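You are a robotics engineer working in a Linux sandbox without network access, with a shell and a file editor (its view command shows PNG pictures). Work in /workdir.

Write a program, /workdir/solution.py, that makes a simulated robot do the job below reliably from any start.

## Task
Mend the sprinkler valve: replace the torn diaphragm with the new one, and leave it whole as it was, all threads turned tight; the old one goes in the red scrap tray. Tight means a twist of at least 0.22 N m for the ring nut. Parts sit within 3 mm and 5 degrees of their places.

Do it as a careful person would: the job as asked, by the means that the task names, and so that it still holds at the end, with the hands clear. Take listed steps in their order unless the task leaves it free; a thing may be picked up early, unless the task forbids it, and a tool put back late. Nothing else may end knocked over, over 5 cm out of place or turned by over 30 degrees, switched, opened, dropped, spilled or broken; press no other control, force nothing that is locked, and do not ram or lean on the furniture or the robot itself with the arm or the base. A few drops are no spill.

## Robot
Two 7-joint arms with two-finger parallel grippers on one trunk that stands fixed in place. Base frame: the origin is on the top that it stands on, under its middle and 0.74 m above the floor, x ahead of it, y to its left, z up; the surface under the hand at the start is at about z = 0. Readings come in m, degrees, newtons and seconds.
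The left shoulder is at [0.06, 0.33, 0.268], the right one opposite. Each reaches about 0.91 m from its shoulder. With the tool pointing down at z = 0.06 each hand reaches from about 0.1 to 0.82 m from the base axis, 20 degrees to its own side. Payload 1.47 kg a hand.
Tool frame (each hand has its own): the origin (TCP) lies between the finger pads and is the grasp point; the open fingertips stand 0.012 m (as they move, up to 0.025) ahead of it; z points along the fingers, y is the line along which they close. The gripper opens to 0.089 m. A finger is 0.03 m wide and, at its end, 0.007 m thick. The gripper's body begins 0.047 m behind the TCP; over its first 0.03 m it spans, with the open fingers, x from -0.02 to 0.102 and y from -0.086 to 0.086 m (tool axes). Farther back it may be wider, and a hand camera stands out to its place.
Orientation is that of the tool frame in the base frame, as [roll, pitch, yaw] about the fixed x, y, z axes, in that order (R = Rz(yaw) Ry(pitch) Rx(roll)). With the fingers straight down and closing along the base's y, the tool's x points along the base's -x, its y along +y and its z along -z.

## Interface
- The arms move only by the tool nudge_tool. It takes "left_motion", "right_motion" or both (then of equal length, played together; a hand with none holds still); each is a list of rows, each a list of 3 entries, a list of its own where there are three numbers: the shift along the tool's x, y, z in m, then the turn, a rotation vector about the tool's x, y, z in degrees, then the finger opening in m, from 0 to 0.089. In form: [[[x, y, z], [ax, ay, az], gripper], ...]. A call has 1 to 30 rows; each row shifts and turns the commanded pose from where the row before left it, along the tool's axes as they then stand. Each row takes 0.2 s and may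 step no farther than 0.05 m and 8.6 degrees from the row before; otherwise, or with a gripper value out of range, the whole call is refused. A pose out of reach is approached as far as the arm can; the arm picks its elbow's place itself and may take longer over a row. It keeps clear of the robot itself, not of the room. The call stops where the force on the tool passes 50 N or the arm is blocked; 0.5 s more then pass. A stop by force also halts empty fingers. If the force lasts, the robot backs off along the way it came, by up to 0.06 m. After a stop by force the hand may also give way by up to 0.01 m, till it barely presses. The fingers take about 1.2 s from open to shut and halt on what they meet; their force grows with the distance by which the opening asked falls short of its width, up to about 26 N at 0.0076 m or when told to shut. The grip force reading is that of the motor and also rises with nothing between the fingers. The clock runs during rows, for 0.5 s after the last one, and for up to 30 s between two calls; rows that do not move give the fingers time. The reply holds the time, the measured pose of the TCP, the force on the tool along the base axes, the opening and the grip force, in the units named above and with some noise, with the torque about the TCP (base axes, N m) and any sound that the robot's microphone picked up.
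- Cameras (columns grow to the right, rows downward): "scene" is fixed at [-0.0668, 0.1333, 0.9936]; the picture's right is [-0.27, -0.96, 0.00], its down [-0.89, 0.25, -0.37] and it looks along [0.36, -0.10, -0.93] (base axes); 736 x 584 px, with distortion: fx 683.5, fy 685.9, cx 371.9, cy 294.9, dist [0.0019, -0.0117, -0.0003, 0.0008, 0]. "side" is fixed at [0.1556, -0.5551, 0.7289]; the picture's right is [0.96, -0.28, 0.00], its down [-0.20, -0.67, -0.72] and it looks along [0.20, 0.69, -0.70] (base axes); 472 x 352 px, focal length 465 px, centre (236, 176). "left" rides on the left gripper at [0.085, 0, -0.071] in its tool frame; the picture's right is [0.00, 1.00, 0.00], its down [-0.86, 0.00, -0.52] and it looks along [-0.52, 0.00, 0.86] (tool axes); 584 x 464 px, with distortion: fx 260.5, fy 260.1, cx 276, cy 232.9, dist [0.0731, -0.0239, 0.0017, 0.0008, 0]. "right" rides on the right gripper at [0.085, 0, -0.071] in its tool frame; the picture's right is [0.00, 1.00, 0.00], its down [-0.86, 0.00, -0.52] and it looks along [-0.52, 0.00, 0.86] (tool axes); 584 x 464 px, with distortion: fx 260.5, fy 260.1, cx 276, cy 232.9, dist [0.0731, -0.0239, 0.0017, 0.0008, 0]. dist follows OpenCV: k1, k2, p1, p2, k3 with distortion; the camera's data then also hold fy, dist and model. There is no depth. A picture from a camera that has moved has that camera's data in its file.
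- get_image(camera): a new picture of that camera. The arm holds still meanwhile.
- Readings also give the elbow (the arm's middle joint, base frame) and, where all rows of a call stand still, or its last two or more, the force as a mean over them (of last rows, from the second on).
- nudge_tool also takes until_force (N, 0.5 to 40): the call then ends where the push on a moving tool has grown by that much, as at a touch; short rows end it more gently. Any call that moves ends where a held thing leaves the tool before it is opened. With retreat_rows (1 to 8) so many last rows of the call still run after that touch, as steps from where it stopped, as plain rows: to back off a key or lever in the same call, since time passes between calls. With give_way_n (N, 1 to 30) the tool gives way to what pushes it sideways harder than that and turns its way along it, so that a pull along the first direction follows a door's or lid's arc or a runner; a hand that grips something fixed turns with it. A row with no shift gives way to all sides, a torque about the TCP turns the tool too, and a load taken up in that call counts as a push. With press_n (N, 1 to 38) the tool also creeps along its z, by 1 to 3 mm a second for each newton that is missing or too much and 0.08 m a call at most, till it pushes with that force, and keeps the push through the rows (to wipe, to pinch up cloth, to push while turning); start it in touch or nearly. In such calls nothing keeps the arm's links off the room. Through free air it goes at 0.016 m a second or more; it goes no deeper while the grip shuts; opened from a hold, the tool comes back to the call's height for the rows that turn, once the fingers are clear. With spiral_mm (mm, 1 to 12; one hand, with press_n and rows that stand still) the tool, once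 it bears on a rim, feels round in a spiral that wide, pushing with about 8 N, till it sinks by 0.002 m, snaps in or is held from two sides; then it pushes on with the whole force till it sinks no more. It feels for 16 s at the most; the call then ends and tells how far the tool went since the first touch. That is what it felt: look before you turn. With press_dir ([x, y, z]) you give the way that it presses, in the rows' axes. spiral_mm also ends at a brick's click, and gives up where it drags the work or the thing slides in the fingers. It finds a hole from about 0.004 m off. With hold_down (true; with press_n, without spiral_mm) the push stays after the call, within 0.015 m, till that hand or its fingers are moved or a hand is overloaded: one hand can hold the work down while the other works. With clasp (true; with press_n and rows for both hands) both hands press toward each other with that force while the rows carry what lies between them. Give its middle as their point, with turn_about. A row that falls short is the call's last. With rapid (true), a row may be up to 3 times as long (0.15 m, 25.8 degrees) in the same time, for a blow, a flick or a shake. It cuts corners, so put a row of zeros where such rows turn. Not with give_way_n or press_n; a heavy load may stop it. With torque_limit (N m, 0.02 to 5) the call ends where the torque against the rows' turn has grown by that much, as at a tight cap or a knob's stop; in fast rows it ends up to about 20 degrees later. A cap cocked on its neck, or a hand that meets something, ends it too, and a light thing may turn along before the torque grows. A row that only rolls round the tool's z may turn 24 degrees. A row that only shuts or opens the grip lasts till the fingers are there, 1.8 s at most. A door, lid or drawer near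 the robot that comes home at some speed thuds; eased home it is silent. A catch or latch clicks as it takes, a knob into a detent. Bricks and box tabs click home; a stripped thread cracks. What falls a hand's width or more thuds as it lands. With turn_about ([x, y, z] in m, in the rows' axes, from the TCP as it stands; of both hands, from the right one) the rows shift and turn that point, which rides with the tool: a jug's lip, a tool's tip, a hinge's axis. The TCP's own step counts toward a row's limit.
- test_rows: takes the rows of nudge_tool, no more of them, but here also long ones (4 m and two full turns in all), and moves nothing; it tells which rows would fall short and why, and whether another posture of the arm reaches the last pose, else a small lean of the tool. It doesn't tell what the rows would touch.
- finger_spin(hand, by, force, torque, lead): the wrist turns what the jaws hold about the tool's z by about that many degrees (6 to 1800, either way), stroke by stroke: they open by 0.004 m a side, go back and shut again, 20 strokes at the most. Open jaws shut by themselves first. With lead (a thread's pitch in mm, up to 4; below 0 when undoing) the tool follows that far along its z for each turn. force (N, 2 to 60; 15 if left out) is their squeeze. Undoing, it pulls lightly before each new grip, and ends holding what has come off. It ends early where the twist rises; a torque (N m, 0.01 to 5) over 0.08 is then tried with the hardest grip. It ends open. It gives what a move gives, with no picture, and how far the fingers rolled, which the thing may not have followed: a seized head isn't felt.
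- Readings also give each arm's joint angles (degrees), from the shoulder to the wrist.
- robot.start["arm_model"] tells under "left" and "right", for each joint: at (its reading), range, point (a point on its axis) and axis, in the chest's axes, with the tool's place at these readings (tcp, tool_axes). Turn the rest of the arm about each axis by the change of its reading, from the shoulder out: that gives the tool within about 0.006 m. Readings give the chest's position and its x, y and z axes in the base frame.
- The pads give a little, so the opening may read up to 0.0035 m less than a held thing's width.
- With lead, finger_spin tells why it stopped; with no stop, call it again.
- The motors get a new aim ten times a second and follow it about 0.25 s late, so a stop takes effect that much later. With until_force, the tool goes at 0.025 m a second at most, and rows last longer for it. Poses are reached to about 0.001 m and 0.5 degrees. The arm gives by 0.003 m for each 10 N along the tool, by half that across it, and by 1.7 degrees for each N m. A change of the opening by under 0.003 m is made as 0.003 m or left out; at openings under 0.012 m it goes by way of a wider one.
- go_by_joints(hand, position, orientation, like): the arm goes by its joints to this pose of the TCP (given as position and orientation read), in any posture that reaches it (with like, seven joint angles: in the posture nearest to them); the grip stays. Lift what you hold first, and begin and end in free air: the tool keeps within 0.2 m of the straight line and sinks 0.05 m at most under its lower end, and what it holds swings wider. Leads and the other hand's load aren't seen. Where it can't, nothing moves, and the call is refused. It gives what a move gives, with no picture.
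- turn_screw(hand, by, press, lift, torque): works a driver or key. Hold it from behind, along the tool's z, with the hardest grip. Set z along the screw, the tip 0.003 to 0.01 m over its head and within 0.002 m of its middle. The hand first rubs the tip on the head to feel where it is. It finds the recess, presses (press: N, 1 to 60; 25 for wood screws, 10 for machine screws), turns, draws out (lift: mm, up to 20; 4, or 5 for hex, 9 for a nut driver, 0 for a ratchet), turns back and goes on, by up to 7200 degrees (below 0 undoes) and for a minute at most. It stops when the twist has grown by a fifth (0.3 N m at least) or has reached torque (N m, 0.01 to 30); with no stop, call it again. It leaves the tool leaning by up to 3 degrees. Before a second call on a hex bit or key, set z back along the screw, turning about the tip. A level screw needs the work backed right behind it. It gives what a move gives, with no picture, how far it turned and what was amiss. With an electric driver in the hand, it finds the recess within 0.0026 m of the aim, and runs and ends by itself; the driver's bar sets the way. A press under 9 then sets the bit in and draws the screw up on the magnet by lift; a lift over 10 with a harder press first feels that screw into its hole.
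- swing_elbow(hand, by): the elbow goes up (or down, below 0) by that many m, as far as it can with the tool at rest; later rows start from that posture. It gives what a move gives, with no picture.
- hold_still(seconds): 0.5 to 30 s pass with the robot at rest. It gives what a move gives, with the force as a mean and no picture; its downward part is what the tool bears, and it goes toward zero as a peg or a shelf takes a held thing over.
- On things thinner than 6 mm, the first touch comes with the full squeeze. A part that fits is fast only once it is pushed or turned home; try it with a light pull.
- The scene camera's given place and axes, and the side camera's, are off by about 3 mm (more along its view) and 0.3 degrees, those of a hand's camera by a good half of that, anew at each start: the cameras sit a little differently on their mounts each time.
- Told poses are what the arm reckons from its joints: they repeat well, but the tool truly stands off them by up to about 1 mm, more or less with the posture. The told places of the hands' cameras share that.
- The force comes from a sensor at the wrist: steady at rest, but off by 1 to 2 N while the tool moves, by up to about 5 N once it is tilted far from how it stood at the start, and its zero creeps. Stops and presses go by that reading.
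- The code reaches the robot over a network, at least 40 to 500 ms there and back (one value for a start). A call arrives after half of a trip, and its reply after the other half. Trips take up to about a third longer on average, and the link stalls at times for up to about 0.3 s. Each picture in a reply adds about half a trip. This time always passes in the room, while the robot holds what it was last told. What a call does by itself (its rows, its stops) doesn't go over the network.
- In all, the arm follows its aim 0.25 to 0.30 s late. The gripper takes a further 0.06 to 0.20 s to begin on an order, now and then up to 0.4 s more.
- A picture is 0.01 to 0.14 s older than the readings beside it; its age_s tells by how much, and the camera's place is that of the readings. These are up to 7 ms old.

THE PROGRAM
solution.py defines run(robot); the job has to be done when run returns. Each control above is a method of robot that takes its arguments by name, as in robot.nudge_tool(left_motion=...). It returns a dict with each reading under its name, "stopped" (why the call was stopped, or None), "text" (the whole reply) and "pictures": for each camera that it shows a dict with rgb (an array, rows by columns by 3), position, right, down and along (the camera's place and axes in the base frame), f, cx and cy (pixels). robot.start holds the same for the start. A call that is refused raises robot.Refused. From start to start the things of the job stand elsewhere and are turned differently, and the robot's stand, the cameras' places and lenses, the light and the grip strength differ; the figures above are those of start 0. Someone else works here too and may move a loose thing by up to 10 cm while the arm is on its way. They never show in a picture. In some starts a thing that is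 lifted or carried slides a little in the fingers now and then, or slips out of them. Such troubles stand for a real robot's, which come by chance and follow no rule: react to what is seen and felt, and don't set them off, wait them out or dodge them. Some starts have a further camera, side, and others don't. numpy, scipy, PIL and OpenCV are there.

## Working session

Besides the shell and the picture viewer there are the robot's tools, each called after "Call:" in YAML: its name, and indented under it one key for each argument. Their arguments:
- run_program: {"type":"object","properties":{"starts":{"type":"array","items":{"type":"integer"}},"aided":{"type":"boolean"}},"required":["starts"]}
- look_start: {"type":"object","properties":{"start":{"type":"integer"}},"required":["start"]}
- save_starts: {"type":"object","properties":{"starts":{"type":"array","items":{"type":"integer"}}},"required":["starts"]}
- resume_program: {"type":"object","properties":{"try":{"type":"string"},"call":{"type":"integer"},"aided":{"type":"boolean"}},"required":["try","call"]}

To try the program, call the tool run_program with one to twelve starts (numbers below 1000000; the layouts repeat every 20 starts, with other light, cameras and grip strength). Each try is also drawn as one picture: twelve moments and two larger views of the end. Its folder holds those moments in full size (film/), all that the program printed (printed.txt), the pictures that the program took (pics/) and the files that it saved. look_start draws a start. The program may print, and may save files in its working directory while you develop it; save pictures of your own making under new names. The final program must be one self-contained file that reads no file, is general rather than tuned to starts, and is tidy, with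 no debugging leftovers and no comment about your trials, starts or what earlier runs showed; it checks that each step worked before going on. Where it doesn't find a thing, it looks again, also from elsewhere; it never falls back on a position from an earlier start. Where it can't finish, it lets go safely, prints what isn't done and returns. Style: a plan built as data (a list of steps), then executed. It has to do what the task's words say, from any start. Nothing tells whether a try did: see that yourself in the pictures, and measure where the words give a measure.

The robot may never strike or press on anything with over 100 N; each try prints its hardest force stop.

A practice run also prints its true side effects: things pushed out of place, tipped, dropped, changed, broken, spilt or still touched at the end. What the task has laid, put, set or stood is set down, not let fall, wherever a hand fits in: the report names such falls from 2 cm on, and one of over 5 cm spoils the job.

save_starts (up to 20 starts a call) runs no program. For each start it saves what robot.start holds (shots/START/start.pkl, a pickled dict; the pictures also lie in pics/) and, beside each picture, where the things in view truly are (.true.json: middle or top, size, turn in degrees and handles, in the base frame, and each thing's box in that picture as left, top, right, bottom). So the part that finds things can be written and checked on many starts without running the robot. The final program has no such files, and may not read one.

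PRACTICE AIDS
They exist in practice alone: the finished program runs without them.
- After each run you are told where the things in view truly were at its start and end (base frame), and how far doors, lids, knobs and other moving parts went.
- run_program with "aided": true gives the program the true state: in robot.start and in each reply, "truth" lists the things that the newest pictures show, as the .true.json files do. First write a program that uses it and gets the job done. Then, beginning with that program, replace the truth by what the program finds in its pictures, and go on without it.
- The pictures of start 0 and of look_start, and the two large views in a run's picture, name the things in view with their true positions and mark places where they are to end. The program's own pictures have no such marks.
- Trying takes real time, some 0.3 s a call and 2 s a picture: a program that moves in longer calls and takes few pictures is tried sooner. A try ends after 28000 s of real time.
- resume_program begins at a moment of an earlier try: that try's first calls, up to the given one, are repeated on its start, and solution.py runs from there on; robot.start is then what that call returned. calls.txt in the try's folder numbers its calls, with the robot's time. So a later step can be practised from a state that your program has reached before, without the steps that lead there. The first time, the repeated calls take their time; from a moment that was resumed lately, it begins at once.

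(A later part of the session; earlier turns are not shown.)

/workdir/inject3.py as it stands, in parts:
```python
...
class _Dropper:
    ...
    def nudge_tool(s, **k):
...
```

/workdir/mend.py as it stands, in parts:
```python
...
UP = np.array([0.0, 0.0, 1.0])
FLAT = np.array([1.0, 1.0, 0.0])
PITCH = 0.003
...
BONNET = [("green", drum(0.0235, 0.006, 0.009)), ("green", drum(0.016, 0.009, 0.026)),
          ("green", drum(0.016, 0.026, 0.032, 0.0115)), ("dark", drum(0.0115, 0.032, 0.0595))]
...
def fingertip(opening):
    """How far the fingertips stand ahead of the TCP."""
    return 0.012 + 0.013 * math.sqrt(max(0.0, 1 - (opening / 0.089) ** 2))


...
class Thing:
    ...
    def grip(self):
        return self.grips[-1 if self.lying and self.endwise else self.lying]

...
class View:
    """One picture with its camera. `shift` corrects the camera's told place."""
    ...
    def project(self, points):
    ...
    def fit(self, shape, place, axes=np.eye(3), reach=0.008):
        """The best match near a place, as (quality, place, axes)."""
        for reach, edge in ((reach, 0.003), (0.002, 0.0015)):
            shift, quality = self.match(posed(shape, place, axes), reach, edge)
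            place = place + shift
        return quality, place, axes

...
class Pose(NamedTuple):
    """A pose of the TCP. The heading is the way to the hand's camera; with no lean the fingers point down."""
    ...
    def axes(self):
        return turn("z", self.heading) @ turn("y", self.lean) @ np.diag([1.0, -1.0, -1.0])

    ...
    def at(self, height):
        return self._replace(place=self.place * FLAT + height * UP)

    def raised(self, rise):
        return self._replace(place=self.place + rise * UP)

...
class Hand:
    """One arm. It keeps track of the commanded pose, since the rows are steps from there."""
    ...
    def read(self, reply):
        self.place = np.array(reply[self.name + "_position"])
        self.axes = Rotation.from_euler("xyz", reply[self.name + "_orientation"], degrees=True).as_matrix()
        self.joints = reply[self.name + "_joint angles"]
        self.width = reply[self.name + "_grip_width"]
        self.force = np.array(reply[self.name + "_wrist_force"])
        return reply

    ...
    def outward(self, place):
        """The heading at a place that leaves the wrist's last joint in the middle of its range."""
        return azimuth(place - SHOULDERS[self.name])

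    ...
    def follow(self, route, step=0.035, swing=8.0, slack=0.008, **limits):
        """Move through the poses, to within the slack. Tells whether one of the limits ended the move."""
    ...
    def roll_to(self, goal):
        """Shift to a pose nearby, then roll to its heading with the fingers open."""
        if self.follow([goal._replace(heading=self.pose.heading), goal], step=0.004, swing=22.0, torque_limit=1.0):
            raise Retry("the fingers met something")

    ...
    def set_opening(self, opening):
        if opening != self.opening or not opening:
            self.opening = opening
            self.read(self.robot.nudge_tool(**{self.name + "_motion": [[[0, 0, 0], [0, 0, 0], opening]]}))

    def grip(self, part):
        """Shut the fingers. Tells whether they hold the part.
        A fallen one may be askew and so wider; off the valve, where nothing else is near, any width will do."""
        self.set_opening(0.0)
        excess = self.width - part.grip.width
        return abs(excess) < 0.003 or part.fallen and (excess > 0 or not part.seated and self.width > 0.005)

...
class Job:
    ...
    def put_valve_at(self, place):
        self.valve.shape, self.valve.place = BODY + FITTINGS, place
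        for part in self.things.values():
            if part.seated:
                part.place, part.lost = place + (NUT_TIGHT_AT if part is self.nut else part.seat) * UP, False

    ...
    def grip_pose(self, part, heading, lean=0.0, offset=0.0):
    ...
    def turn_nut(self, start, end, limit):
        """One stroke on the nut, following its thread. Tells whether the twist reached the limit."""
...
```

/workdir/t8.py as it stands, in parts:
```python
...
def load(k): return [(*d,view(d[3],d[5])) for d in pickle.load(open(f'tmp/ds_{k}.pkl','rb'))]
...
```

Call:
resume_program:
  try: "055_start248"
  call: 152
  aided: true

```text
start 248: the program ran to its end; ended at 315 s after 20 calls; force stops 0; side effects: none; picture: runs/076_start248/film.png
truly, at the start (base frame, m): new diaphragm middle [0.231, -0.328, 0.014], turned -93.0 degrees; valve bonnet middle [0.23, 0.07, 0.107], turned -90.0 degrees; ring nut middle [0.23, 0.07, 0.082], turned -90.0 degrees; red scrap tray top [0.258, -0.146, 0.004], turned -6.0 degrees; leaflet middle [0.485, 0.102, 0.133], turned -99.0 degrees; red scrap tray middle [0.258, -0.146, 0.013], turned -6.0 degrees
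truly, at the end (base frame, m): valve bonnet middle [0.23, 0.07, 0.107], turned -91.0 degrees; ring nut middle [0.112, -0.137, 0.01], turned -50.0 degrees; torn diaphragm middle [0.26, -0.146, 0.018], turned -89.0 degrees; red scrap tray top [0.258, -0.146, 0.004], turned -6.0 degrees; leaflet middle [0.485, 0.102, 0.133], turned -99.0 degrees; red scrap tray middle [0.258, -0.146, 0.013], turned -6.0 degrees
left [0.2291 0.0707 0.1829] 54.80000000000001 0.0416
-150 [0.2291 0.0706 0.1284]
-60 [0.2296 0.07   0.1272]
30 [0.2296 0.0702 0.1281]
```

Call:
resume_program:
  try: "055_start248"
  call: 65
  aided: true

```text
start 248: the program ran to its end; ended at 161 s after 20 calls; force stops 0; side effects: none; picture: runs/077_start248/film.png
truly, at the start (base frame, m): new diaphragm middle [0.231, -0.328, 0.014], turned -93.0 degrees; valve bonnet middle [0.23, 0.07, 0.107], turned -90.0 degrees; ring nut middle [0.23, 0.07, 0.082], turned -90.0 degrees; red scrap tray top [0.258, -0.146, 0.004], turned -6.0 degrees; leaflet middle [0.485, 0.102, 0.133], turned -99.0 degrees; red scrap tray middle [0.258, -0.146, 0.013], turned -6.0 degrees
truly, at the end (base frame, m): new diaphragm middle [0.231, -0.328, 0.014], turned -93.0 degrees; valve bonnet middle [0.23, 0.07, 0.107], turned -90.0 degrees; ring nut middle [0.112, -0.137, 0.01], turned -50.0 degrees; red scrap tray top [0.258, -0.146, 0.004], turned -6.0 degrees; leaflet middle [0.485, 0.102, 0.133], turned -99.0 degrees; red scrap tray middle [0.258, -0.146, 0.013], turned -6.0 degrees
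left [0.2299 0.0704 0.1796] 55.30000000000001 0.042
-150 [0.23   0.0701 0.1274]
-60 [0.2297 0.0702 0.1284]
30 [0.2301 0.0703 0.1274]
```

Call:
resume_program:
  try: "055_start258"
  call: 152
  aided: true

```text
start 258: the program ran to its end; ended at 313 s after 20 calls; force stops 0; side effects: none; picture: runs/078_start258/film.png
truly, at the start (base frame, m): new diaphragm middle [0.316, 0.018, 0.014], turned 141.0 degrees; valve bonnet middle [0.23, 0.07, 0.107], turned -90.0 degrees; ring nut middle [0.23, 0.07, 0.082], turned -90.0 degrees; red scrap tray top [0.29, -0.2, 0.004], turned -90.0 degrees; leaflet middle [0.494, 0.038, 0.133], turned -80.0 degrees; red scrap tray middle [0.29, -0.2, 0.013], turned -90.0 degrees
truly, at the end (base frame, m): new diaphragm middle [0.23, 0.07, 0.084], turned 140.0 degrees; valve bonnet middle [0.23, 0.07, 0.107], turned -91.0 degrees; ring nut middle [0.153, -0.153, 0.01], turned -50.0 degrees; torn diaphragm middle [0.291, -0.199, 0.018], turned -89.0 degrees; red scrap tray top [0.29, -0.2, 0.004], turned -90.0 degrees; leaflet middle [0.494, 0.038, 0.133], turned -80.0 degrees; red scrap tray middle [0.29, -0.2, 0.013], turned -90.0 degrees
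left [0.2288 0.0706 0.1835] 54.89999999999998 0.0415
-150 [0.2296 0.0697 0.1281]
-60 [0.23   0.0698 0.128 ]
30 [0.2299 0.0705 0.1277]
```

Call:
resume_program:
  try: "055_start258"
  call: 65
  aided: true

```text
start 258: the program ran to its end; ended at 162 s after 20 calls; force stops 0; side effects: none; picture: runs/079_start258/film.png
truly, at the start (base frame, m): new diaphragm middle [0.316, 0.018, 0.014], turned 141.0 degrees; valve bonnet middle [0.23, 0.07, 0.107], turned -90.0 degrees; ring nut middle [0.23, 0.07, 0.082], turned -90.0 degrees; red scrap tray top [0.29, -0.2, 0.004], turned -90.0 degrees; leaflet middle [0.494, 0.038, 0.133], turned -80.0 degrees; red scrap tray middle [0.29, -0.2, 0.013], turned -90.0 degrees
truly, at the end (base frame, m): new diaphragm middle [0.316, 0.018, 0.014], turned 141.0 degrees; valve bonnet middle [0.23, 0.07, 0.107], turned -90.0 degrees; ring nut middle [0.153, -0.153, 0.01], turned -50.0 degrees; red scrap tray top [0.29, -0.2, 0.004], turned -90.0 degrees; leaflet middle [0.494, 0.038, 0.133], turned -80.0 degrees; red scrap tray middle [0.29, -0.2, 0.013], turned -90.0 degrees
left [0.2292 0.0699 0.1792] 55.20000000000002 0.042
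-150 [0.2294 0.0701 0.1281]
-60 [0.2294 0.0703 0.1269]
30 [0.2292 0.0698 0.1276]
```

```bash
cd /workdir && ls runs | tail -4 && cat > t50.py <<'EOF'
import pickle, numpy as np, cv2, glob
from mend import *
runs = ["077_start248", "076_start248", "079_start258", "078_start258"]
rows = []
for r in runs:
    out = pickle.load(open(f"runs/{r}/views.pkl", "rb"))
    row = []
    for h in (-150, -60, 30):
        ps = [p for hh, p, t in out if hh == h]
        im = np.mean([p["rgb"] for p in ps], axis=0)
        v = View(ps[-1])
        c = v.project(np.array([0.23, 0.07, 0.095]))
        M = np.float32([[3, 0, 240 - 3 * c[0]], [0, 3, 240 - 3 * c[1]]])
        row.append(cv2.warpAffine(np.uint8(im), M, (480, 420), flags=cv2.INTER_CUBIC))
    rows.append(np.hstack(row))
cv2.imwrite("tmp/m1.png", np.vstack(rows)[..., ::-1])
print(out[0][2])
EOF
python3 t50.py
```

```text
076_start248
077_start248
078_start258
079_start258
[{'name': 'new diaphragm', 'centre': [0.23, 0.07, 0.084], 'size': [0.039, 0.039, 0.027], 'yaw': 140.0, 'tilt': 0, 'foot_top_z': [0.07, 0.097]}, {'name': 'valve bonnet', 'centre': [0.23, 0.07, 0.107], 'size': [0.047, 0.047, 0.063], 'yaw': -91.0, 'tilt': 0, 'foot_top_z': [0.075, 0.138]}, {'name': 'ring nut', 'centre': [0.153, -0.153, 0.01], 'size': [0.059, 0.059, 0.019], 'yaw': -50.0, 'tilt': 0, 'foot_top_z': [0.0, 0.019]}, {'name': 'red scrap tray', 'top': [0.29, -0.2, 0.004], 'size': [0.114, 0.094], 'yaw': -90.0}, {'name': 'leaflet', 'centre': [0.494, 0.038, 0.133], 'size': [0.42, 0.193, 0.265], 'yaw': -80.0, 'tilt': 0, 'foot_top_z': [0.0, 0.265]}, {'name': 'red scrap tray', 'centre': [0.29, -0.2, 0.013], 'size': [0.12, 0.1, 0.026], 'yaw': -90.0, 'tilt': 0, 'foot_top_z': [0.0, 0.026]}]
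```

View /workdir/tmp/m1.png

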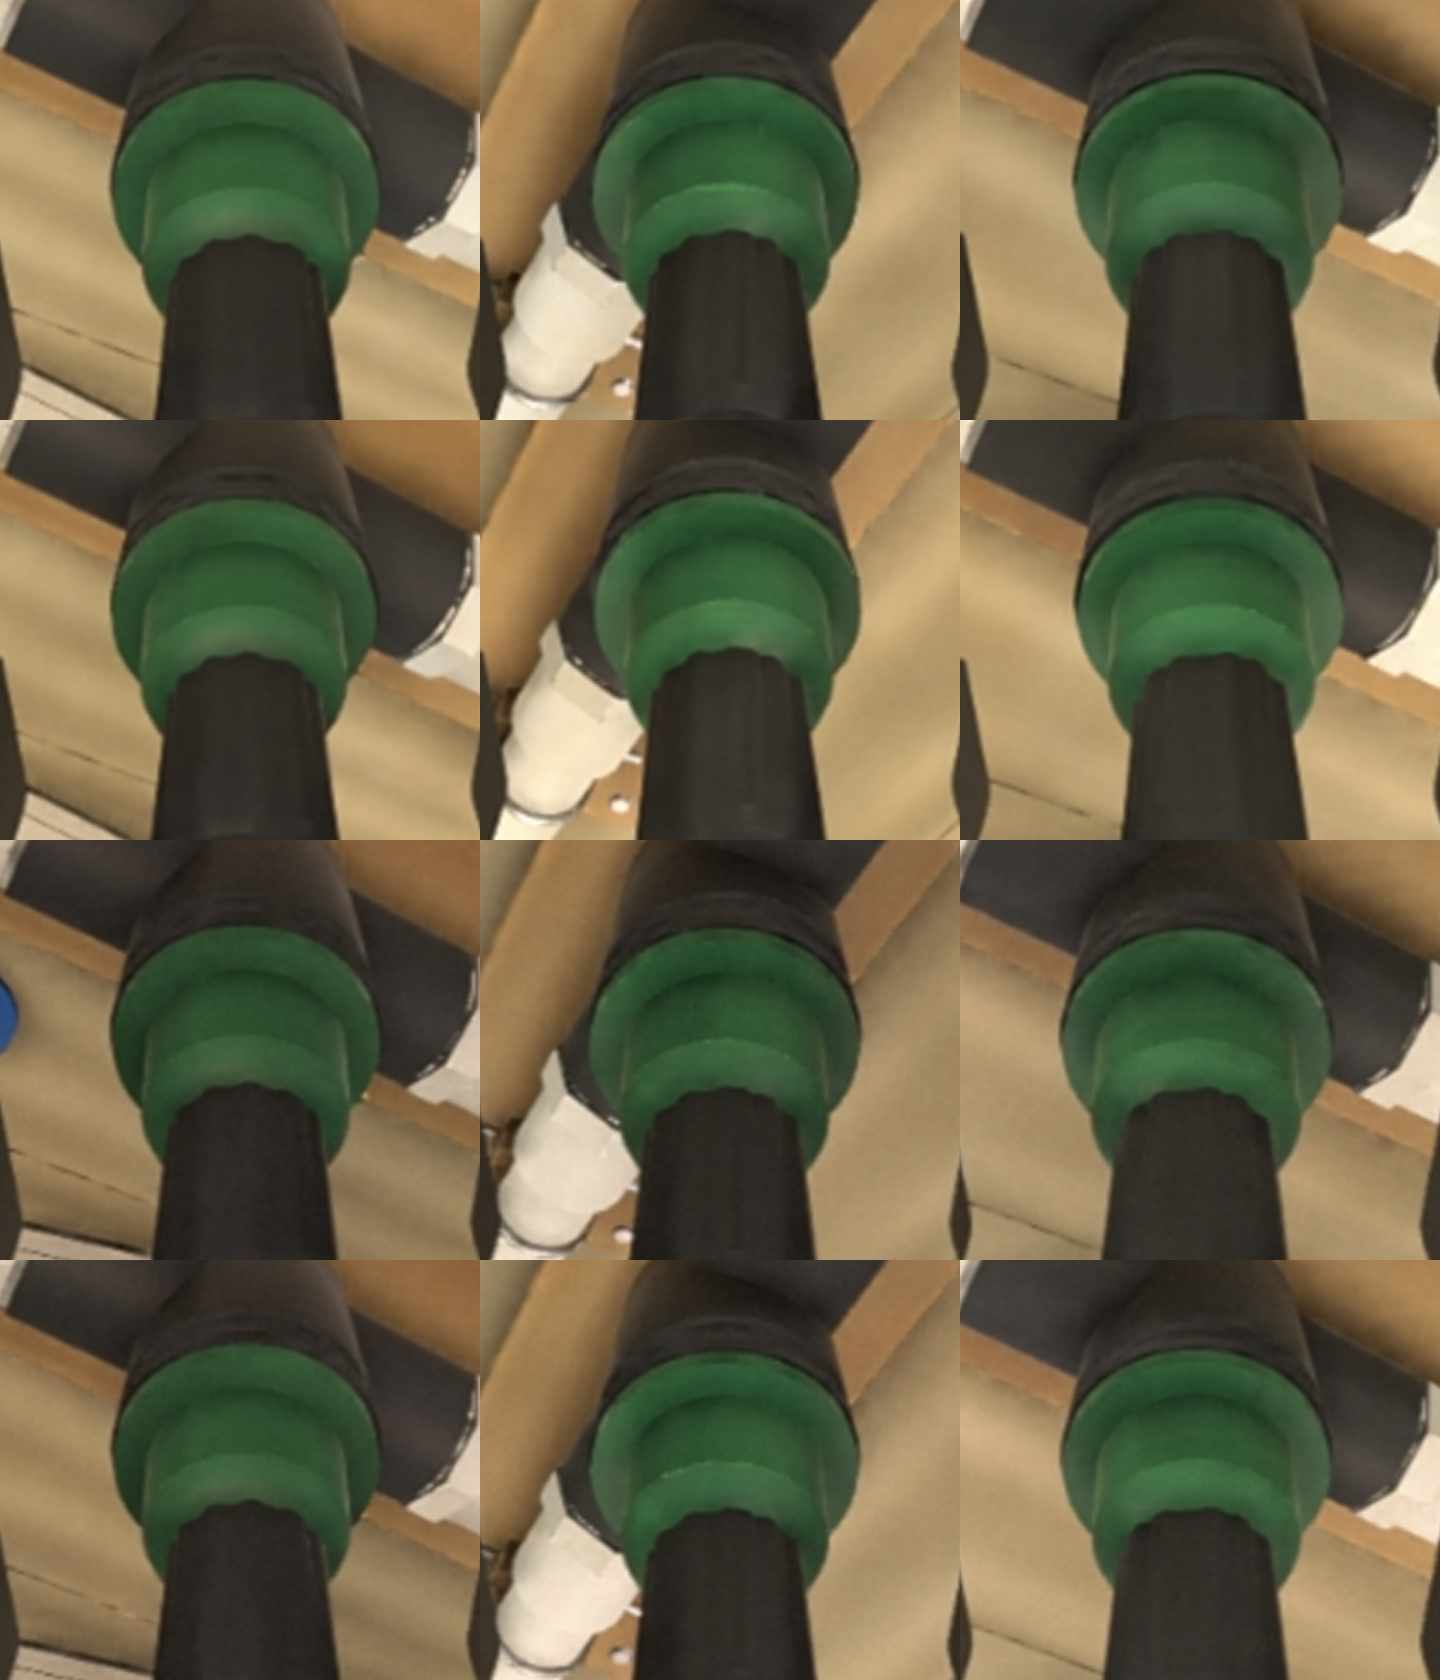

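```bash
cd /workdir && cat > t51.py <<'EOF'
import pickle, numpy as np, cv2, sys
from mend import *
def fits(r):
    out = pickle.load(open(f"runs/{r}/views.pkl", "rb"))
    res = {}
    for h, p, t in out:
        v = View(p)
        a = v.fit(BONNET, np.array([0.23, 0.07, 0.075]))
        b = v.fit(BONNET[:1] + [("any", c) for _, c in BONNET[1:]], np.array([0.23, 0.07, 0.075]))
        res.setdefault(h, []).append(np.r_[a[1][:2], b[1][:2]] * 1000)
    return {h: (np.mean(x, axis=0), np.std(x, axis=0)) for h, x in res.items()}
for a, b in (("077_start248", "076_start248"), ("079_start258", "078_start258")):
    A, B = fits(a), fits(b)
    for h in A:
        print(a, h, np.round(A[h][0], 2), "diff", np.round(B[h][0] - A[h][0], 2), "sd", np.round(B[h][1], 2))
EOF
python3 t51.py
```

```text
077_start248 -150 [229.97  71.09 229.44  70.67] diff [-0.16 -0.5  -0.12 -0.39] sd [0.01 0.02 0.   0.02]
077_start248 -60 [229.15  69.56 229.81  68.68] diff [-0.02 -0.74  0.05 -0.55] sd [0.01 0.04 0.03 0.04]
077_start248 30 [231.14  68.94 231.88  69.64] diff [-0.58 -0.6  -0.44 -0.45] sd [0.05 0.03 0.04 0.03]
079_start258 -150 [230.92  71.46 230.24  70.99] diff [-0.33 -0.08 -0.3   0.03] sd [0.03 0.02 0.03 0.04]
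079_start258 -60 [228.15  72.29 228.94  71.27] diff [-0.36  0.38 -0.29  0.16] sd [0.05 0.06 0.05 0.04]
079_start258 30 [227.09  69.25 228.23  69.88] diff [-0.05 -0.01  0.05  0.05] sd [0.04 0.03 0.02 0.03]
```

```bash
cd /workdir
cat > body.py <<'EOF'
def run(robot):
    name = min(("left", "right"), key=lambda n: robot.start[n + "_position"][2])
    hand = Hand(robot, name)
    hand.set_opening(0.05)
    axis = np.array([0.23, 0.07, 0.138])
    def raw(dy, n=1, still=0):
        r = hand.read(robot.nudge_tool(**{name + "_motion": [[[0, dy / n, 0], [0, 0, 0], 0.05]] * n + [[[0, 0, 0], [0, 0, 0], 0.05]] * still}))
        e = hand.axes.T @ (hand.place - axis) * 1000
        return "%.2f,%.2f" % (e[1], e[0])
    for heading in (-168.8, -78.8):
        goal = Pose(axis, heading)
        hand.follow([goal.at(0.18)]); hand.follow([goal, goal], step=0.01)
        print(heading, "start", raw(0), raw(0), raw(0))
        print(" creep +", [raw(0.0002) for _ in range(15)])
        print(" creep -", [raw(-0.0002) for _ in range(30)])
        print(" back", raw(0.003))
        print(" out/in", [(raw(0.004), raw(-0.004)) for _ in range(4)])
        print(" out/in +0.2", [(raw(0.004), raw(-0.0038)) for _ in range(5)])
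        raw(-0.001)
    hand.follow([hand.pose.at(0.25)])
EOF
cat mend.py plib.py body.py > solution.py
```

```text
(no output)
```

Call:
resume_program:
  try: "055_start248"
  call: 152
  aided: true

```text
start 248: the program ran to its end; ended at 426 s after 142 calls; force stops 0; side effects: none; picture: runs/080_start248/film.png
truly, at the start (base frame, m): new diaphragm middle [0.231, -0.328, 0.014], turned -93.0 degrees; valve bonnet middle [0.23, 0.07, 0.107], turned -90.0 degrees; ring nut middle [0.23, 0.07, 0.082], turned -90.0 degrees; red scrap tray top [0.258, -0.146, 0.004], turned -6.0 degrees; leaflet middle [0.485, 0.102, 0.133], turned -99.0 degrees; red scrap tray middle [0.258, -0.146, 0.013], turned -6.0 degrees
truly, at the end (base frame, m): new diaphragm middle [0.23, 0.071, 0.084], turned -94.0 degrees; valve spring middle [0.23, 0.071, 0.087], turned -91.0 degrees; valve bonnet middle [0.23, 0.07, 0.107], turned -91.0 degrees; ring nut middle [0.112, -0.137, 0.01], turned -50.0 degrees; torn diaphragm middle [0.26, -0.146, 0.018], turned -89.0 degrees; red scrap tray top [0.258, -0.146, 0.004], turned -6.0 degrees; leaflet middle [0.485, 0.102, 0.133], turned -99.0 degrees; red scrap tray middle [0.258, -0.146, 0.013], turned -6.0 degrees
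-168.8 start 0.55,0.20 0.55,0.20 0.55,0.20
 creep + ['0.55,0.20', '0.55,0.20', '0.55,0.20', '0.55,0.20', '0.55,0.20', '1.94,0.53', '1.94,0.53', '1.94,0.53', '1.94,0.53', '1.94,0.53', '1.94,0.53', '2.53,-0.09', '2.45,0.02', '2.45,0.02', '2.45,0.02']
 creep - ['2.45,0.02', '2.45,0.02', '2.45,0.02', '2.45,0.02', '1.72,0.47', '1.80,0.36', '1.80,0.36', '1.80,0.36', '1.80,0.36', '1.80,0.36', '0.45,0.22', '0.45,0.22', '0.45,0.22', '0.45,0.22', '0.45,0.22', '0.45,0.22', '-0.65,0.84', '-0.55,0.82', '-0.55,0.82', '-0.55,0.82', '-0.82,-0.04', '-1.79,0.25', '-1.79,0.25', '-1.79,0.25', '-1.79,0.25', '-1.79,0.25', '-1.79,0.25', '-2.57,0.92', '-2.47,0.90', '-2.47,0.90']
 back -0.08,0.63
 out/in [('3.88,0.56', '0.08,0.39'), ('3.59,0.10', '0.51,0.51'), ('3.90,0.14', '0.43,0.12'), ('3.76,0.48', '-0.77,0.25')]
 out/in +0.2 [('3.90,0.65', '0.33,0.65'), ('4.12,0.71', '0.41,0.53'), ('4.20,0.60', '0.61,0.49'), ('4.10,0.62', '0.18,0.37'), ('4.94,0.25', '1.16,0.18')]
-78.8 start 0.65,0.18 0.63,0.08 0.63,0.08
 creep + ['0.63,0.08', '0.63,0.08', '0.63,0.08', '1.49,-0.19', '1.39,-0.17', '1.39,-0.17', '1.39,-0.17', '1.39,-0.17', '2.98,0.13', '2.86,0.05', '2.86,0.05', '2.86,0.05', '2.86,0.05', '2.86,0.05', '2.86,0.05']
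 creep - ['2.88,0.15', '2.86,0.05', '2.86,0.05', '2.86,0.05', '2.88,0.15', '2.86,0.05', '2.10,0.30', '2.12,0.40', '1.45,-0.39', '1.57,-0.31', '1.57,-0.31', '1.57,-0.31', '0.53,0.10', '0.63,0.08', '0.63,0.08', '0.63,0.08', '0.63,0.08', '0.63,0.08', '-0.75,-0.16', '-0.65,-0.18', '-0.65,-0.18', '-0.65,-0.18', '-0.65,-0.18', '-1.75,0.45', '-1.65,0.43', '-1.65,0.43', '-1.65,0.43', '-1.65,0.43', '-1.65,0.43', '-2.98,-0.12']
 back 1.43,0.53
 out/in [('4.18,-0.51', '0.94,0.12'), ('4.08,-0.49', '0.65,0.18'), ('4.68,0.51', '0.41,0.02'), ('4.47,0.45', '0.55,0.20')]
 out/in +0.2 [('4.66,0.41', '0.41,0.02'), ('4.78,0.49', '0.84,0.14'), ('4.88,-0.04', '0.84,-0.37'), ('5.10,0.02', '0.98,-0.19'), ('5.31,0.08', '1.28,-0.25')]
```

```bash
cd /workdir && cat > jlib.py <<'EOF'
def setup(robot, height=0.080):
    job = Job(robot); hand = job.main = job.hand = min(job.hands, key=lambda h: h.place[2])
    job.valve.lost = False
    job.put_valve_at(np.round(hand.place * FLAT, 4))
    job.stroke = tuple(hand.outward(job.valve.place) + np.array([-112, 112]))
    job.nut.place = job.valve.place + height * UP
    return job, hand
def truth(job, names=("nut", "bonnet")):
    r = job.robot.get_image(camera=job.hand.name)
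    return " ".join("%s %s y%d" % (t["name"][-6:], t["centre"], t["yaw"]) for t in r.get("truth", []) if "centre" in t and any(n in t["name"] for n in names))
def feel(job, n=4):
    h = job.hand.name
    rs = [job.robot.hold_still(seconds=0.5) for _ in range(n)]
    t = np.array([r[h + "_torque"] for r in rs]); f = np.mean([r[h + "_wrist_force"] for r in rs], axis=0)
    return t[:, 2].mean(), t[:, 2].std(), np.hypot(*t[:, :2].std(axis=0)), f
def feel_axis(job):
    hand, nut, (first, last) = job.hand, job.nut, job.stroke
    touches = []
    for heading in (first, first + 90):
        hand.set_opening(0.075)
        hand.roll_to(job.grip_pose(nut, heading))
        hand.grip(nut)
        touches.append((hand.axes[:2, 1], hand.axes[:2, 1] @ hand.place[:2]))
        hand.set_opening(0.075)
    axis = np.append(np.linalg.solve(*map(np.array, zip(*touches))), 0.0)
    height = nut.place[2]
    job.put_valve_at(axis); nut.place = axis + height * UP
    return axis
def trim(hand, goal, within=0.00012):
    across = goal.axes()[:, 1]; bias = 0.0
    for n in range(25):
        miss = (hand.place - goal.place) @ across
        if abs(miss) < within: break
        bias -= 0.3 * miss
        hand.follow([goal._replace(place=goal.place + 0.003 * across)])
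        hand.follow([goal._replace(place=goal.place + bias * across)])
    return n, round(1000 * miss, 2)
def centre_bonnet(job, offset=(0, 0), z=0.138, headings=None):
    hand, bonnet, (first, last) = job.hand, job.things["bonnet"], job.stroke
    hand.set_opening(0.075)
    for heading in headings or (first + 90, first):
        goal = Pose(job.valve.place + np.array([*offset, z]), heading)
        hand.follow([goal._replace(heading=hand.pose.heading)], step=0.01)
        hand.roll_to(goal)
        hand.set_opening(0.042)
        t = trim(hand, goal)
        hand.set_opening(0.0)
        print("  centre", round(heading), t, "closed: %.2f" % (1000 * (hand.place - goal.place) @ goal.axes()[:, 1]), hand.width, hand.force)
        hand.set_opening(0.042)
    hand.set_opening(0.075)
def stroke_down(job, theta, upto):
    """Tighten from theta to upto (degrees since put-on); leaves the fingers shut."""
    hand, (first, last) = job.hand, job.stroke
    while theta < upto - 0.1:
        d = min(last - first, upto - theta)
        hand.set_opening(0.075)
        hand.follow([job.grip_pose(job.nut, hand.pose.heading)], step=0.01)
        job.turn_nut(last, last - d, 5.0); theta += d
    return theta
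def sweep(job, theta, steps, n=4, stop=0.45):
    hand, out = job.hand, []
    for d in steps:
        hand.follow([job.grip_pose(job.nut, hand.pose.heading - d).raised(-PITCH * d / 360)])
        job.nut.place = job.nut.place - PITCH * d / 360 * UP; theta += d
        m, sd, xy, f = feel(job, n)
        out.append("%d:%.2f~%.2f/%.2f" % (theta, m, sd, xy))
        if m > stop: break
    print("  ".join(out))
    return theta
def finish(job):
    job.hand.set_opening(0.08); job.hand.follow([job.hand.pose.at(0.2)]); print(truth(job))
EOF
cat > body.py <<'EOF'
def run(robot):
    job, hand = setup(robot)
    theta = stroke_down(job, 0, 224)
    print(feel_axis(job), truth(job))
    centre_bonnet(job)
    theta = stroke_down(job, theta, 672)
    theta = stroke_down(job, theta, 760)
    theta = stroke_down(job, theta, 770)
    print(truth(job))
    sweep(job, theta, [20] * 4 + [10] * 2 + [6] * 14)
    finish(job)
EOF
cat mend.py jlib.py body.py > solution.py
```

```text
(no output)
```

Call:
resume_program:
  try: "055_start248"
  call: 167
  aided: true

```text
start 248: the program ran to its end; ended at 471 s after 107 calls; force stops 0; side effects: none; picture: runs/081_start248/film.png
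truly, at the start (base frame, m): new diaphragm middle [0.231, -0.328, 0.014], turned -93.0 degrees; valve bonnet middle [0.23, 0.07, 0.107], turned -90.0 degrees; ring nut middle [0.23, 0.07, 0.082], turned -90.0 degrees; red scrap tray top [0.258, -0.146, 0.004], turned -6.0 degrees; leaflet middle [0.485, 0.102, 0.133], turned -99.0 degrees; red scrap tray middle [0.258, -0.146, 0.013], turned -6.0 degrees
truly, at the end (base frame, m): new diaphragm middle [0.23, 0.071, 0.084], turned -94.0 degrees; valve bonnet middle [0.23, 0.07, 0.107], turned -91.0 degrees; ring nut middle [0.23, 0.07, 0.082], turned 129.0 degrees; torn diaphragm middle [0.26, -0.146, 0.018], turned -89.0 degrees; red scrap tray top [0.258, -0.146, 0.004], turned -6.0 degrees; leaflet middle [0.485, 0.102, 0.133], turned -99.0 degrees; red scrap tray middle [0.258, -0.146, 0.013], turned -6.0 degrees
[0.23020781 0.0705616  0.        ] bonnet [0.23, 0.07, 0.107] y-91 ng nut [0.23, 0.07, 0.088] y86
  centre -79 (3, np.float64(-0.02)) closed: -0.02 0.0235 [-0.1 -0.1  0.1]
  centre -169 (0, np.float64(0.06)) closed: 0.16 0.0235 [0.1 0.2 0.1]
bonnet [0.23, 0.07, 0.107] y-91 ng nut [0.23, 0.07, 0.083] y-102
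790:-0.03~0.00/0.00  810:-0.03~0.00/0.01  830:-0.01~0.00/0.01  850:0.04~0.00/0.01  860:0.04~0.00/0.01  870:0.05~0.00/0.01  876:0.14~0.00/0.02  882:0.20~0.00/0.01  888:0.28~0.00/0.01  894:0.33~0.02/0.02  900:0.53~0.03/0.03
bonnet [0.23, 0.07, 0.107] y-91 ng nut [0.23, 0.07, 0.082] y129
```

```bash
cd /workdir
cat >> jlib.py <<'EOF'
def undo(job, d):
    hand, (first, last) = job.hand, job.stroke
    hand.set_opening(0.075)
    job.turn_nut(first, first + d, 5.0)
EOF
cat > body.py <<'EOF'
def run(robot):
    job, hand = setup(robot)
    theta = stroke_down(job, 0, 224)
    print(feel_axis(job), truth(job))
    centre_bonnet(job)
    theta = stroke_down(job, theta, 740)
    for offset in ((0, -0.2), (0, -0.35), (0, -0.5), (0.2, 0), (0.35, 0), (0.5, 0), (0, 0.35), (0, 0.5), (-0.35, 0), (-0.5, 0), (0, 0)):
        print("offset", offset)
        centre_bonnet(job, np.array(offset) / 1000)
        theta = stroke_down(job, theta, 800)
        theta = sweep(job, theta, [20] * 3 + [10] * 3 + [4], 3)
        print(truth(job))
        undo(job, theta - 740); theta = 740
    finish(job)
EOF
cat mend.py jlib.py body.py > solution.py
```

```text
(no output)
```

Call:
resume_program:
  try: "055_start248"
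  call: 167
  aided: true

```text
start 248: the program ran to its end; ended at 1219 s after 680 calls; force stops 0; side effects: none; picture: runs/082_start248/film.png
truly, at the start (base frame, m): new diaphragm middle [0.231, -0.328, 0.014], turned -93.0 degrees; valve bonnet middle [0.23, 0.07, 0.107], turned -90.0 degrees; ring nut middle [0.23, 0.07, 0.082], turned -90.0 degrees; red scrap tray top [0.258, -0.146, 0.004], turned -6.0 degrees; leaflet middle [0.485, 0.102, 0.133], turned -99.0 degrees; red scrap tray middle [0.258, -0.146, 0.013], turned -6.0 degrees
truly, at the end (base frame, m): valve bonnet middle [0.23, 0.07, 0.107], turned -90.0 degrees; ring nut middle [0.23, 0.07, 0.083], turned -68.0 degrees; torn diaphragm middle [0.26, -0.146, 0.018], turned -89.0 degrees; red scrap tray top [0.258, -0.146, 0.004], turned -6.0 degrees; leaflet middle [0.485, 0.102, 0.133], turned -99.0 degrees; red scrap tray middle [0.258, -0.146, 0.013], turned -6.0 degrees
.0235 [-0.4 -0.4  0.1]
820:0.01~0.03/0.18  840:0.02~0.04/0.11  860:-0.00~0.00/0.01  870:0.02~0.03/0.00  880:0.02~0.01/0.03  890:-0.01~0.01/0.02  894:0.02~0.01/0.07
bonnet [0.23, 0.07, 0.107] y-90 ng nut [0.23, 0.07, 0.082] y136
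offset (0.5, 0)
  centre -79 (5, np.float64(-0.02)) closed: -0.08 0.0235 [ 0.1 -0.2  0. ]
  centre -169 (1, np.float64(-0.12)) closed: -0.00 0.0235 [ 0.  -0.4  0.2]
820:0.01~0.04/0.13  840:0.01~0.03/0.09  860:0.03~0.01/0.01  870:0.01~0.01/0.02  880:-0.00~0.01/0.01  890:-0.02~0.02/0.01  894:-0.00~0.01/0.00
bonnet [0.23, 0.07, 0.107] y-90 ng nut [0.23, 0.07, 0.082] y136
offset (0, 0.35)
  centre -79 (3, np.float64(-0.07)) closed: -0.48 0.0235 [-0.3 -0.5  2.2]
  centre -169 (2, np.float64(0.03)) closed: -0.11 0.0235 [-0.6 -0.6  0.2]
820:0.02~0.03/0.11  840:0.05~0.00/0.03  860:0.02~0.01/0.01  870:0.04~0.00/0.01  880:0.05~0.00/0.01  890:-0.01~0.01/0.01  894:0.02~0.02/0.02
bonnet [0.23, 0.071, 0.107] y-90 ng nut [0.23, 0.07, 0.082] y137
offset (0, 0.5)
  centre -79 (3, np.float64(-0.04)) closed: 0.08 0.0235 [ 0.  -0.4  0.3]
  centre -169 (3, np.float64(-0.06)) closed: -0.41 0.0235 [-0.5  0.2  1.8]
820:-0.01~0.02/0.03  840:0.02~0.01/0.02  860:0.04~0.01/0.08  870:0.04~0.00/0.01  880:0.04~0.00/0.01  890:0.00~0.01/0.02  894:0.00~0.00/0.02
bonnet [0.23, 0.071, 0.107] y-90 ng nut [0.23, 0.07, 0.082] y137
offset (-0.35, 0)
  centre -79 (1, np.float64(0.01)) closed: 0.44 0.0235 [-0.2 -0.3  0.1]
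  centre -169 (0, np.float64(0.09)) closed: 0.15 0.0235 [ 0.2 -0.3  0.2]
820:0.01~0.03/0.20  840:-0.00~0.04/0.13  860:0.03~0.02/0.03  870:0.04~0.01/0.01  880:0.06~0.00/0.01  890:0.04~0.01/0.02  894:0.04~0.01/0.01
bonnet [0.229, 0.07, 0.107] y-90 ng nut [0.23, 0.07, 0.082] y137
offset (-0.5, 0)
  centre -79 (2, np.float64(0.12)) closed: 0.06 0.0235 [ 0.7 -0.4  0.1]
  centre -169 (0, np.float64(-0.06)) closed: -0.18 0.0235 [-0.1 -0.2  0.2]
820:0.04~0.02/0.20  840:0.04~0.03/0.14  860:0.00~0.02/0.04  870:0.04~0.04/0.02  880:0.01~0.04/0.10  890:0.01~0.04/0.07  894:0.01~0.03/0.11
bonnet [0.229, 0.07, 0.107] y-90 ng nut [0.23, 0.07, 0.082] y138
offset (0, 0)
  centre -79 (0, np.float64(0.1)) closed: 0.00 0.0235 [ 0.3 -0.1  0.4]
  centre -169 (0, np.float64(0.06)) closed: -0.02 0.0235 [ 0.  -0.6  0.4]
820:0.03~0.00/0.02  840:0.02~0.00/0.01  860:0.03~0.00/0.01  870:0.03~0.00/0.01  880:0.16~0.00/0.01  890:0.29~0.01/0.01  894:0.36~0.02/0.01
bonnet [0.23, 0.07, 0.107] y-90 ng nut [0.23, 0.07, 0.082] y138
bonnet [0.23, 0.07, 0.107] y-90 ng nut [0.23, 0.07, 0.083] y-68
```

```bash
cd /workdir && head -24 runs/082_start248/printed.txt
```

```text
[0.23020781 0.0705616  0.        ] bonnet [0.23, 0.07, 0.107] y-91 ng nut [0.23, 0.07, 0.088] y86
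  centre -79 (3, np.float64(-0.02)) closed: -0.02 0.0235 [-0.1 -0.1  0.1]
  centre -169 (0, np.float64(0.06)) closed: 0.16 0.0235 [0.1 0.2 0.1]
offset (0, -0.2)
  centre -79 (0, np.float64(-0.12)) closed: -0.04 0.0235 [ 0.1 -0.2 -0.1]
  centre -169 (1, np.float64(-0.06)) closed: -0.26 0.0235 [-0.2 -0.4 -0.1]
820:-0.02~0.04/0.07  840:-0.01~0.02/0.06  860:0.00~0.03/0.11  870:0.04~0.01/0.02  880:-0.02~0.04/0.13  890:-0.01~0.03/0.04  894:-0.01~0.03/0.27
bonnet [0.23, 0.07, 0.107] y-91 ng nut [0.23, 0.07, 0.082] y135
offset (0, -0.35)
  centre -79 (1, np.float64(-0.01)) closed: -0.11 0.0235 [0.  1.  0.1]
  centre -169 (7, np.float64(-0.07)) closed: 0.03 0.0235 [-0.1 -0.2 -0.1]
820:-0.01~0.04/0.15  840:-0.01~0.00/0.00  860:-0.01~0.00/0.01  870:-0.01~0.00/0.01  880:-0.03~0.02/0.02  890:0.26~0.01/0.02  894:0.31~0.01/0.03
bonnet [0.23, 0.07, 0.107] y-91 ng nut [0.23, 0.07, 0.082] y136
offset (0, -0.5)
  centre -79 (1, np.float64(0.12)) closed: -0.37 0.0235 [-0.2 -0.3  0.1]
  centre -169 (2, np.float64(0.02)) closed: -0.10 0.0235 [-0.2 -0.2  0.1]
820:-0.05~0.00/0.03  840:-0.01~0.03/0.13  860:-0.01~0.04/0.13  870:0.01~0.02/0.02  880:0.00~0.01/0.02  890:-0.02~0.01/0.02  894:-0.00~0.04/0.03
bonnet [0.23, 0.07, 0.107] y-90 ng nut [0.23, 0.07, 0.082] y136
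offset (0.2, 0)
  centre -79 (4, np.float64(0.1)) closed: -0.20 0.0235 [-0.2 -0.1  0.3]
  centre -169 (16, np.float64(0.1)) closed: 0.08 0.0235 [ 0.1 -0.2  0.1]
820:0.00~0.02/0.14  840:0.01~0.04/0.13  860:-0.02~0.00/0.01  870:0.01~0.03/0.01  880:-0.00~0.03/0.05  890:-0.02~0.02/0.01  894:-0.01~0.04/0.04
bonnet [0.23, 0.07, 0.107] y-91 ng nut [0.23, 0.07, 0.082] y136
offset (0.35, 0)
```

```bash
cd /workdir
cat >> jlib.py <<'EOF'
def at_height(hand, z):
    return hand.place + hand.axes[:, 2] * (z - hand.place[2]) / hand.axes[2, 2]
def pinch_at(hand, goal, z, opening, width, within=0.0001, fixed=False):
    """Shut the fingers with their middle on the goal, along the closing line."""
    across = goal.axes()[:, 1]; bias = 0.0; log = []
    miss = lambda: (at_height(hand, z) - goal.place) @ across
    for n in range(40):
        if abs(miss()) < within:
            x0 = hand.place.copy()
            hand.set_opening(0.0); closed = miss(); w = hand.width; x1 = hand.place.copy()
            hand.set_opening(opening)
            log.append("c%.2f o%.2f j%.1f/%.1f w%.1f" % (1000 * closed, 1000 * miss(), 1000 * np.linalg.norm(x1 - x0), 1000 * np.linalg.norm(hand.place - x1), 1000 * w))
            if fixed or abs(closed) < within and abs(miss()) < within: break
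        bias -= 0.3 * miss()
        hand.follow([goal._replace(place=goal.place + 0.003 * across)])
        hand.follow([goal._replace(place=goal.place + bias * across)])
    return n, log, closed
def feel_axis2(job, rounds=1):
    hand, nut, (first, last) = job.hand, job.nut, job.stroke
    touches = []; z = nut.place[2] + 0.012
    for heading in (first, first + 90):
        hand.set_opening(0.075)
        goal = job.grip_pose(nut, heading)
        hand.roll_to(goal)
        n, log, closed = pinch_at(hand, goal, z, 0.075, 0.0587, within=0.00025, fixed=True)
        print("  nut", round(heading), n, log)
        across = goal.axes()[:2, 1]
        touches.append((across, across @ goal.place[:2] + closed))
    axis = np.append(np.linalg.solve(*map(np.array, zip(*touches))), 0.0)
    height = nut.place[2]
    job.put_valve_at(axis); nut.place = axis + height * UP
    return np.round(axis * 1000, 2)
def centre2(job, offset=(0, 0), quiet=True):
    hand, (first, last) = job.hand, job.stroke
    hand.set_opening(0.075)
    for heading in (first + 90, first):
        goal = Pose(job.valve.place + np.array([*offset, 0.0955 + fingertip(0.032)]), heading)
        hand.follow([goal._replace(heading=hand.pose.heading)], step=0.01)
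        hand.roll_to(goal)
        hand.set_opening(0.048)
        n, log, closed = pinch_at(hand, goal, 0.098, 0.048, 0.032)
        print("  centre", round(heading), n, log)
    hand.set_opening(0.075)
EOF
cat > body.py <<'EOF'
def run(robot):
    job, hand = setup(robot)
    theta = stroke_down(job, 0, 780)
    for i in range(3):
        print(feel_axis2(job))
    for offset in ((0, 0), (0.1, 0), (-0.1, 0), (0, 0.1), (0, -0.1), (0.2, 0), (-0.2, 0), (0, 0.2), (0, -0.2), (0.3, 0), (-0.3, 0), (0, 0.3), (0, -0.3), (0, 0)):
        print("offset", offset)
        centre2(job, np.array(offset) / 1000)
        theta = stroke_down(job, theta, 860)
        theta = sweep(job, theta, [10] * 3 + [4], 3)
        undo(job, theta - 780); theta = 780
    finish(job)
EOF
cat mend.py jlib.py body.py > solution.py
```

```text
(no output)
```

Call:
resume_program:
  try: "055_start248"
  call: 167
  aided: true

```text
start 248: the program ran to its end; ended at 1706 s after 1171 calls; force stops 0; side effects: none; picture: runs/083_start248/film.png
truly, at the start (base frame, m): new diaphragm middle [0.231, -0.328, 0.014], turned -93.0 degrees; valve bonnet middle [0.23, 0.07, 0.107], turned -90.0 degrees; ring nut middle [0.23, 0.07, 0.082], turned -90.0 degrees; red scrap tray top [0.258, -0.146, 0.004], turned -6.0 degrees; leaflet middle [0.485, 0.102, 0.133], turned -99.0 degrees; red scrap tray middle [0.258, -0.146, 0.013], turned -6.0 degrees
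truly, at the end (base frame, m): valve bonnet middle [0.23, 0.07, 0.107], turned -91.0 degrees; ring nut middle [0.23, 0.07, 0.083], turned -102.0 degrees; torn diaphragm middle [0.26, -0.146, 0.018], turned -89.0 degrees; red scrap tray top [0.258, -0.146, 0.004], turned -6.0 degrees; leaflet middle [0.485, 0.102, 0.133], turned -99.0 degrees; red scrap tray middle [0.258, -0.146, 0.013], turned -6.0 degrees
 j0.1/0.1 w33.7', 'c0.20 o0.20 j0.1/0.0 w33.7', 'c-0.20 o-0.20 j0.3/0.1 w33.7', 'c0.29 o0.29 j0.7/0.1 w33.7', 'c0.06 o0.06 j0.0/0.0 w33.7']
  centre -169 4 ['c-0.05 o0.04 j0.0/0.1 w33.7']
870:-0.01~0.02/0.01  880:0.08~0.00/0.01  890:0.21~0.01/0.02  894:0.25~0.03/0.01
offset (0, 0.2)
  centre -79 26 ['c0.14 o0.10 j0.1/0.0 w33.7', 'c-0.41 o-0.43 j0.2/0.1 w33.7', 'c0.18 o0.08 j0.2/0.1 w33.7', 'c0.08 o0.08 j0.1/0.1 w33.7']
  centre -169 0 ['c-0.03 o-0.03 j0.1/0.1 w33.7']
870:0.01~0.00/0.01  880:0.08~0.00/0.01  890:0.23~0.02/0.00  894:0.29~0.01/0.00
offset (0, -0.2)
  centre -79 2 ['c0.12 o0.10 j0.1/0.1 w33.7', 'c-0.04 o-0.04 j0.1/0.0 w33.7']
  centre -169 1 ['c0.03 o0.12 j0.2/0.1 w33.7', 'c-0.03 o-0.03 j0.0/0.0 w33.7']
870:0.03~0.03/0.11  880:0.03~0.02/0.07  890:0.02~0.03/0.05  894:-0.01~0.01/0.01
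offset (0.3, 0)
  centre -79 20 ['c0.04 o0.16 j0.1/0.1 w33.7', 'c-0.30 o-0.32 j0.4/0.1 w33.7', 'c-0.02 o-0.02 j0.2/0.0 w33.7']
  centre -169 1 ['c-0.07 o-0.07 j0.2/0.1 w33.7']
870:0.06~0.00/0.01  880:0.01~0.01/0.01  890:0.03~0.04/0.06  894:0.04~0.03/0.07
offset (-0.3, 0)
  centre -79 20 ['c-0.15 o-0.15 j0.2/0.0 w33.7', 'c0.25 o0.35 j0.2/0.1 w33.7', 'c-0.18 o-0.18 j0.1/0.1 w33.7', 'c0.12 o0.12 j0.1/0.1 w33.7', 'c-0.03 o-0.03 j0.1/0.0 w33.7']
  centre -169 8 ['c-0.11 o-0.11 j0.1/0.0 w33.7', 'c0.14 o0.14 j0.1/0.1 w33.7', 'c-0.45 o-0.35 j0.5/0.1 w33.7', 'c-0.09 o-0.06 j0.2/0.0 w33.7']
870:0.06~0.00/0.03  880:0.07~0.00/0.01  890:0.03~0.01/0.01  894:0.22~0.03/0.02
offset (0, 0.3)
  centre -79 27 ['c-0.12 o-0.02 j0.4/0.1 w33.7', 'c0.12 o0.10 j0.1/0.1 w33.7', 'c0.08 o0.08 j0.1/0.1 w33.7']
  centre -169 3 ['c0.12 o0.03 j0.2/0.1 w33.7', 'c0.04 o0.06 j0.0/0.1 w33.7']
870:0.08~0.00/0.00  880:0.10~0.00/0.01  890:0.10~0.00/0.00  894:0.28~0.01/0.00
offset (0, -0.3)
  centre -79 24 ['c0.06 o0.16 j0.3/0.1 w33.7', 'c-0.10 o-0.10 j0.1/0.0 w33.7', 'c-0.18 o-0.21 j0.2/0.1 w33.7', 'c0.14 o0.04 j0.1/0.1 w33.7', 'c0.24 o0.27 j0.5/0.0 w33.7', 'c0.17 o0.27 j0.1/0.1 w33.7', 'c-0.09 o0.03 j0.1/0.9 w33.7']
  centre -169 2 ['c0.06 o0.06 j0.1/0.1 w33.7']
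870:0.01~0.03/0.13  880:0.07~0.00/0.04  890:0.05~0.01/0.01  894:0.06~0.00/0.01
offset (0, 0)
  centre -79 23 ['c0.14 o0.12 j0.1/0.1 w33.7', 'c0.21 o0.21 j0.2/0.1 w33.7', 'c0.25 o0.25 j0.5/0.0 w33.7', 'c0.10 o0.10 j0.1/0.1 w33.7']
  centre -169 5 ['c0.14 o0.14 j0.2/0.0 w33.7', 'c0.04 o0.04 j0.2/0.1 w33.7']
870:0.06~0.00/0.01  880:0.04~0.00/0.02  890:0.13~0.00/0.01  894:0.28~0.02/0.01
bonnet [0.23, 0.07, 0.107] y-91 ng nut [0.23, 0.07, 0.083] y-102
```

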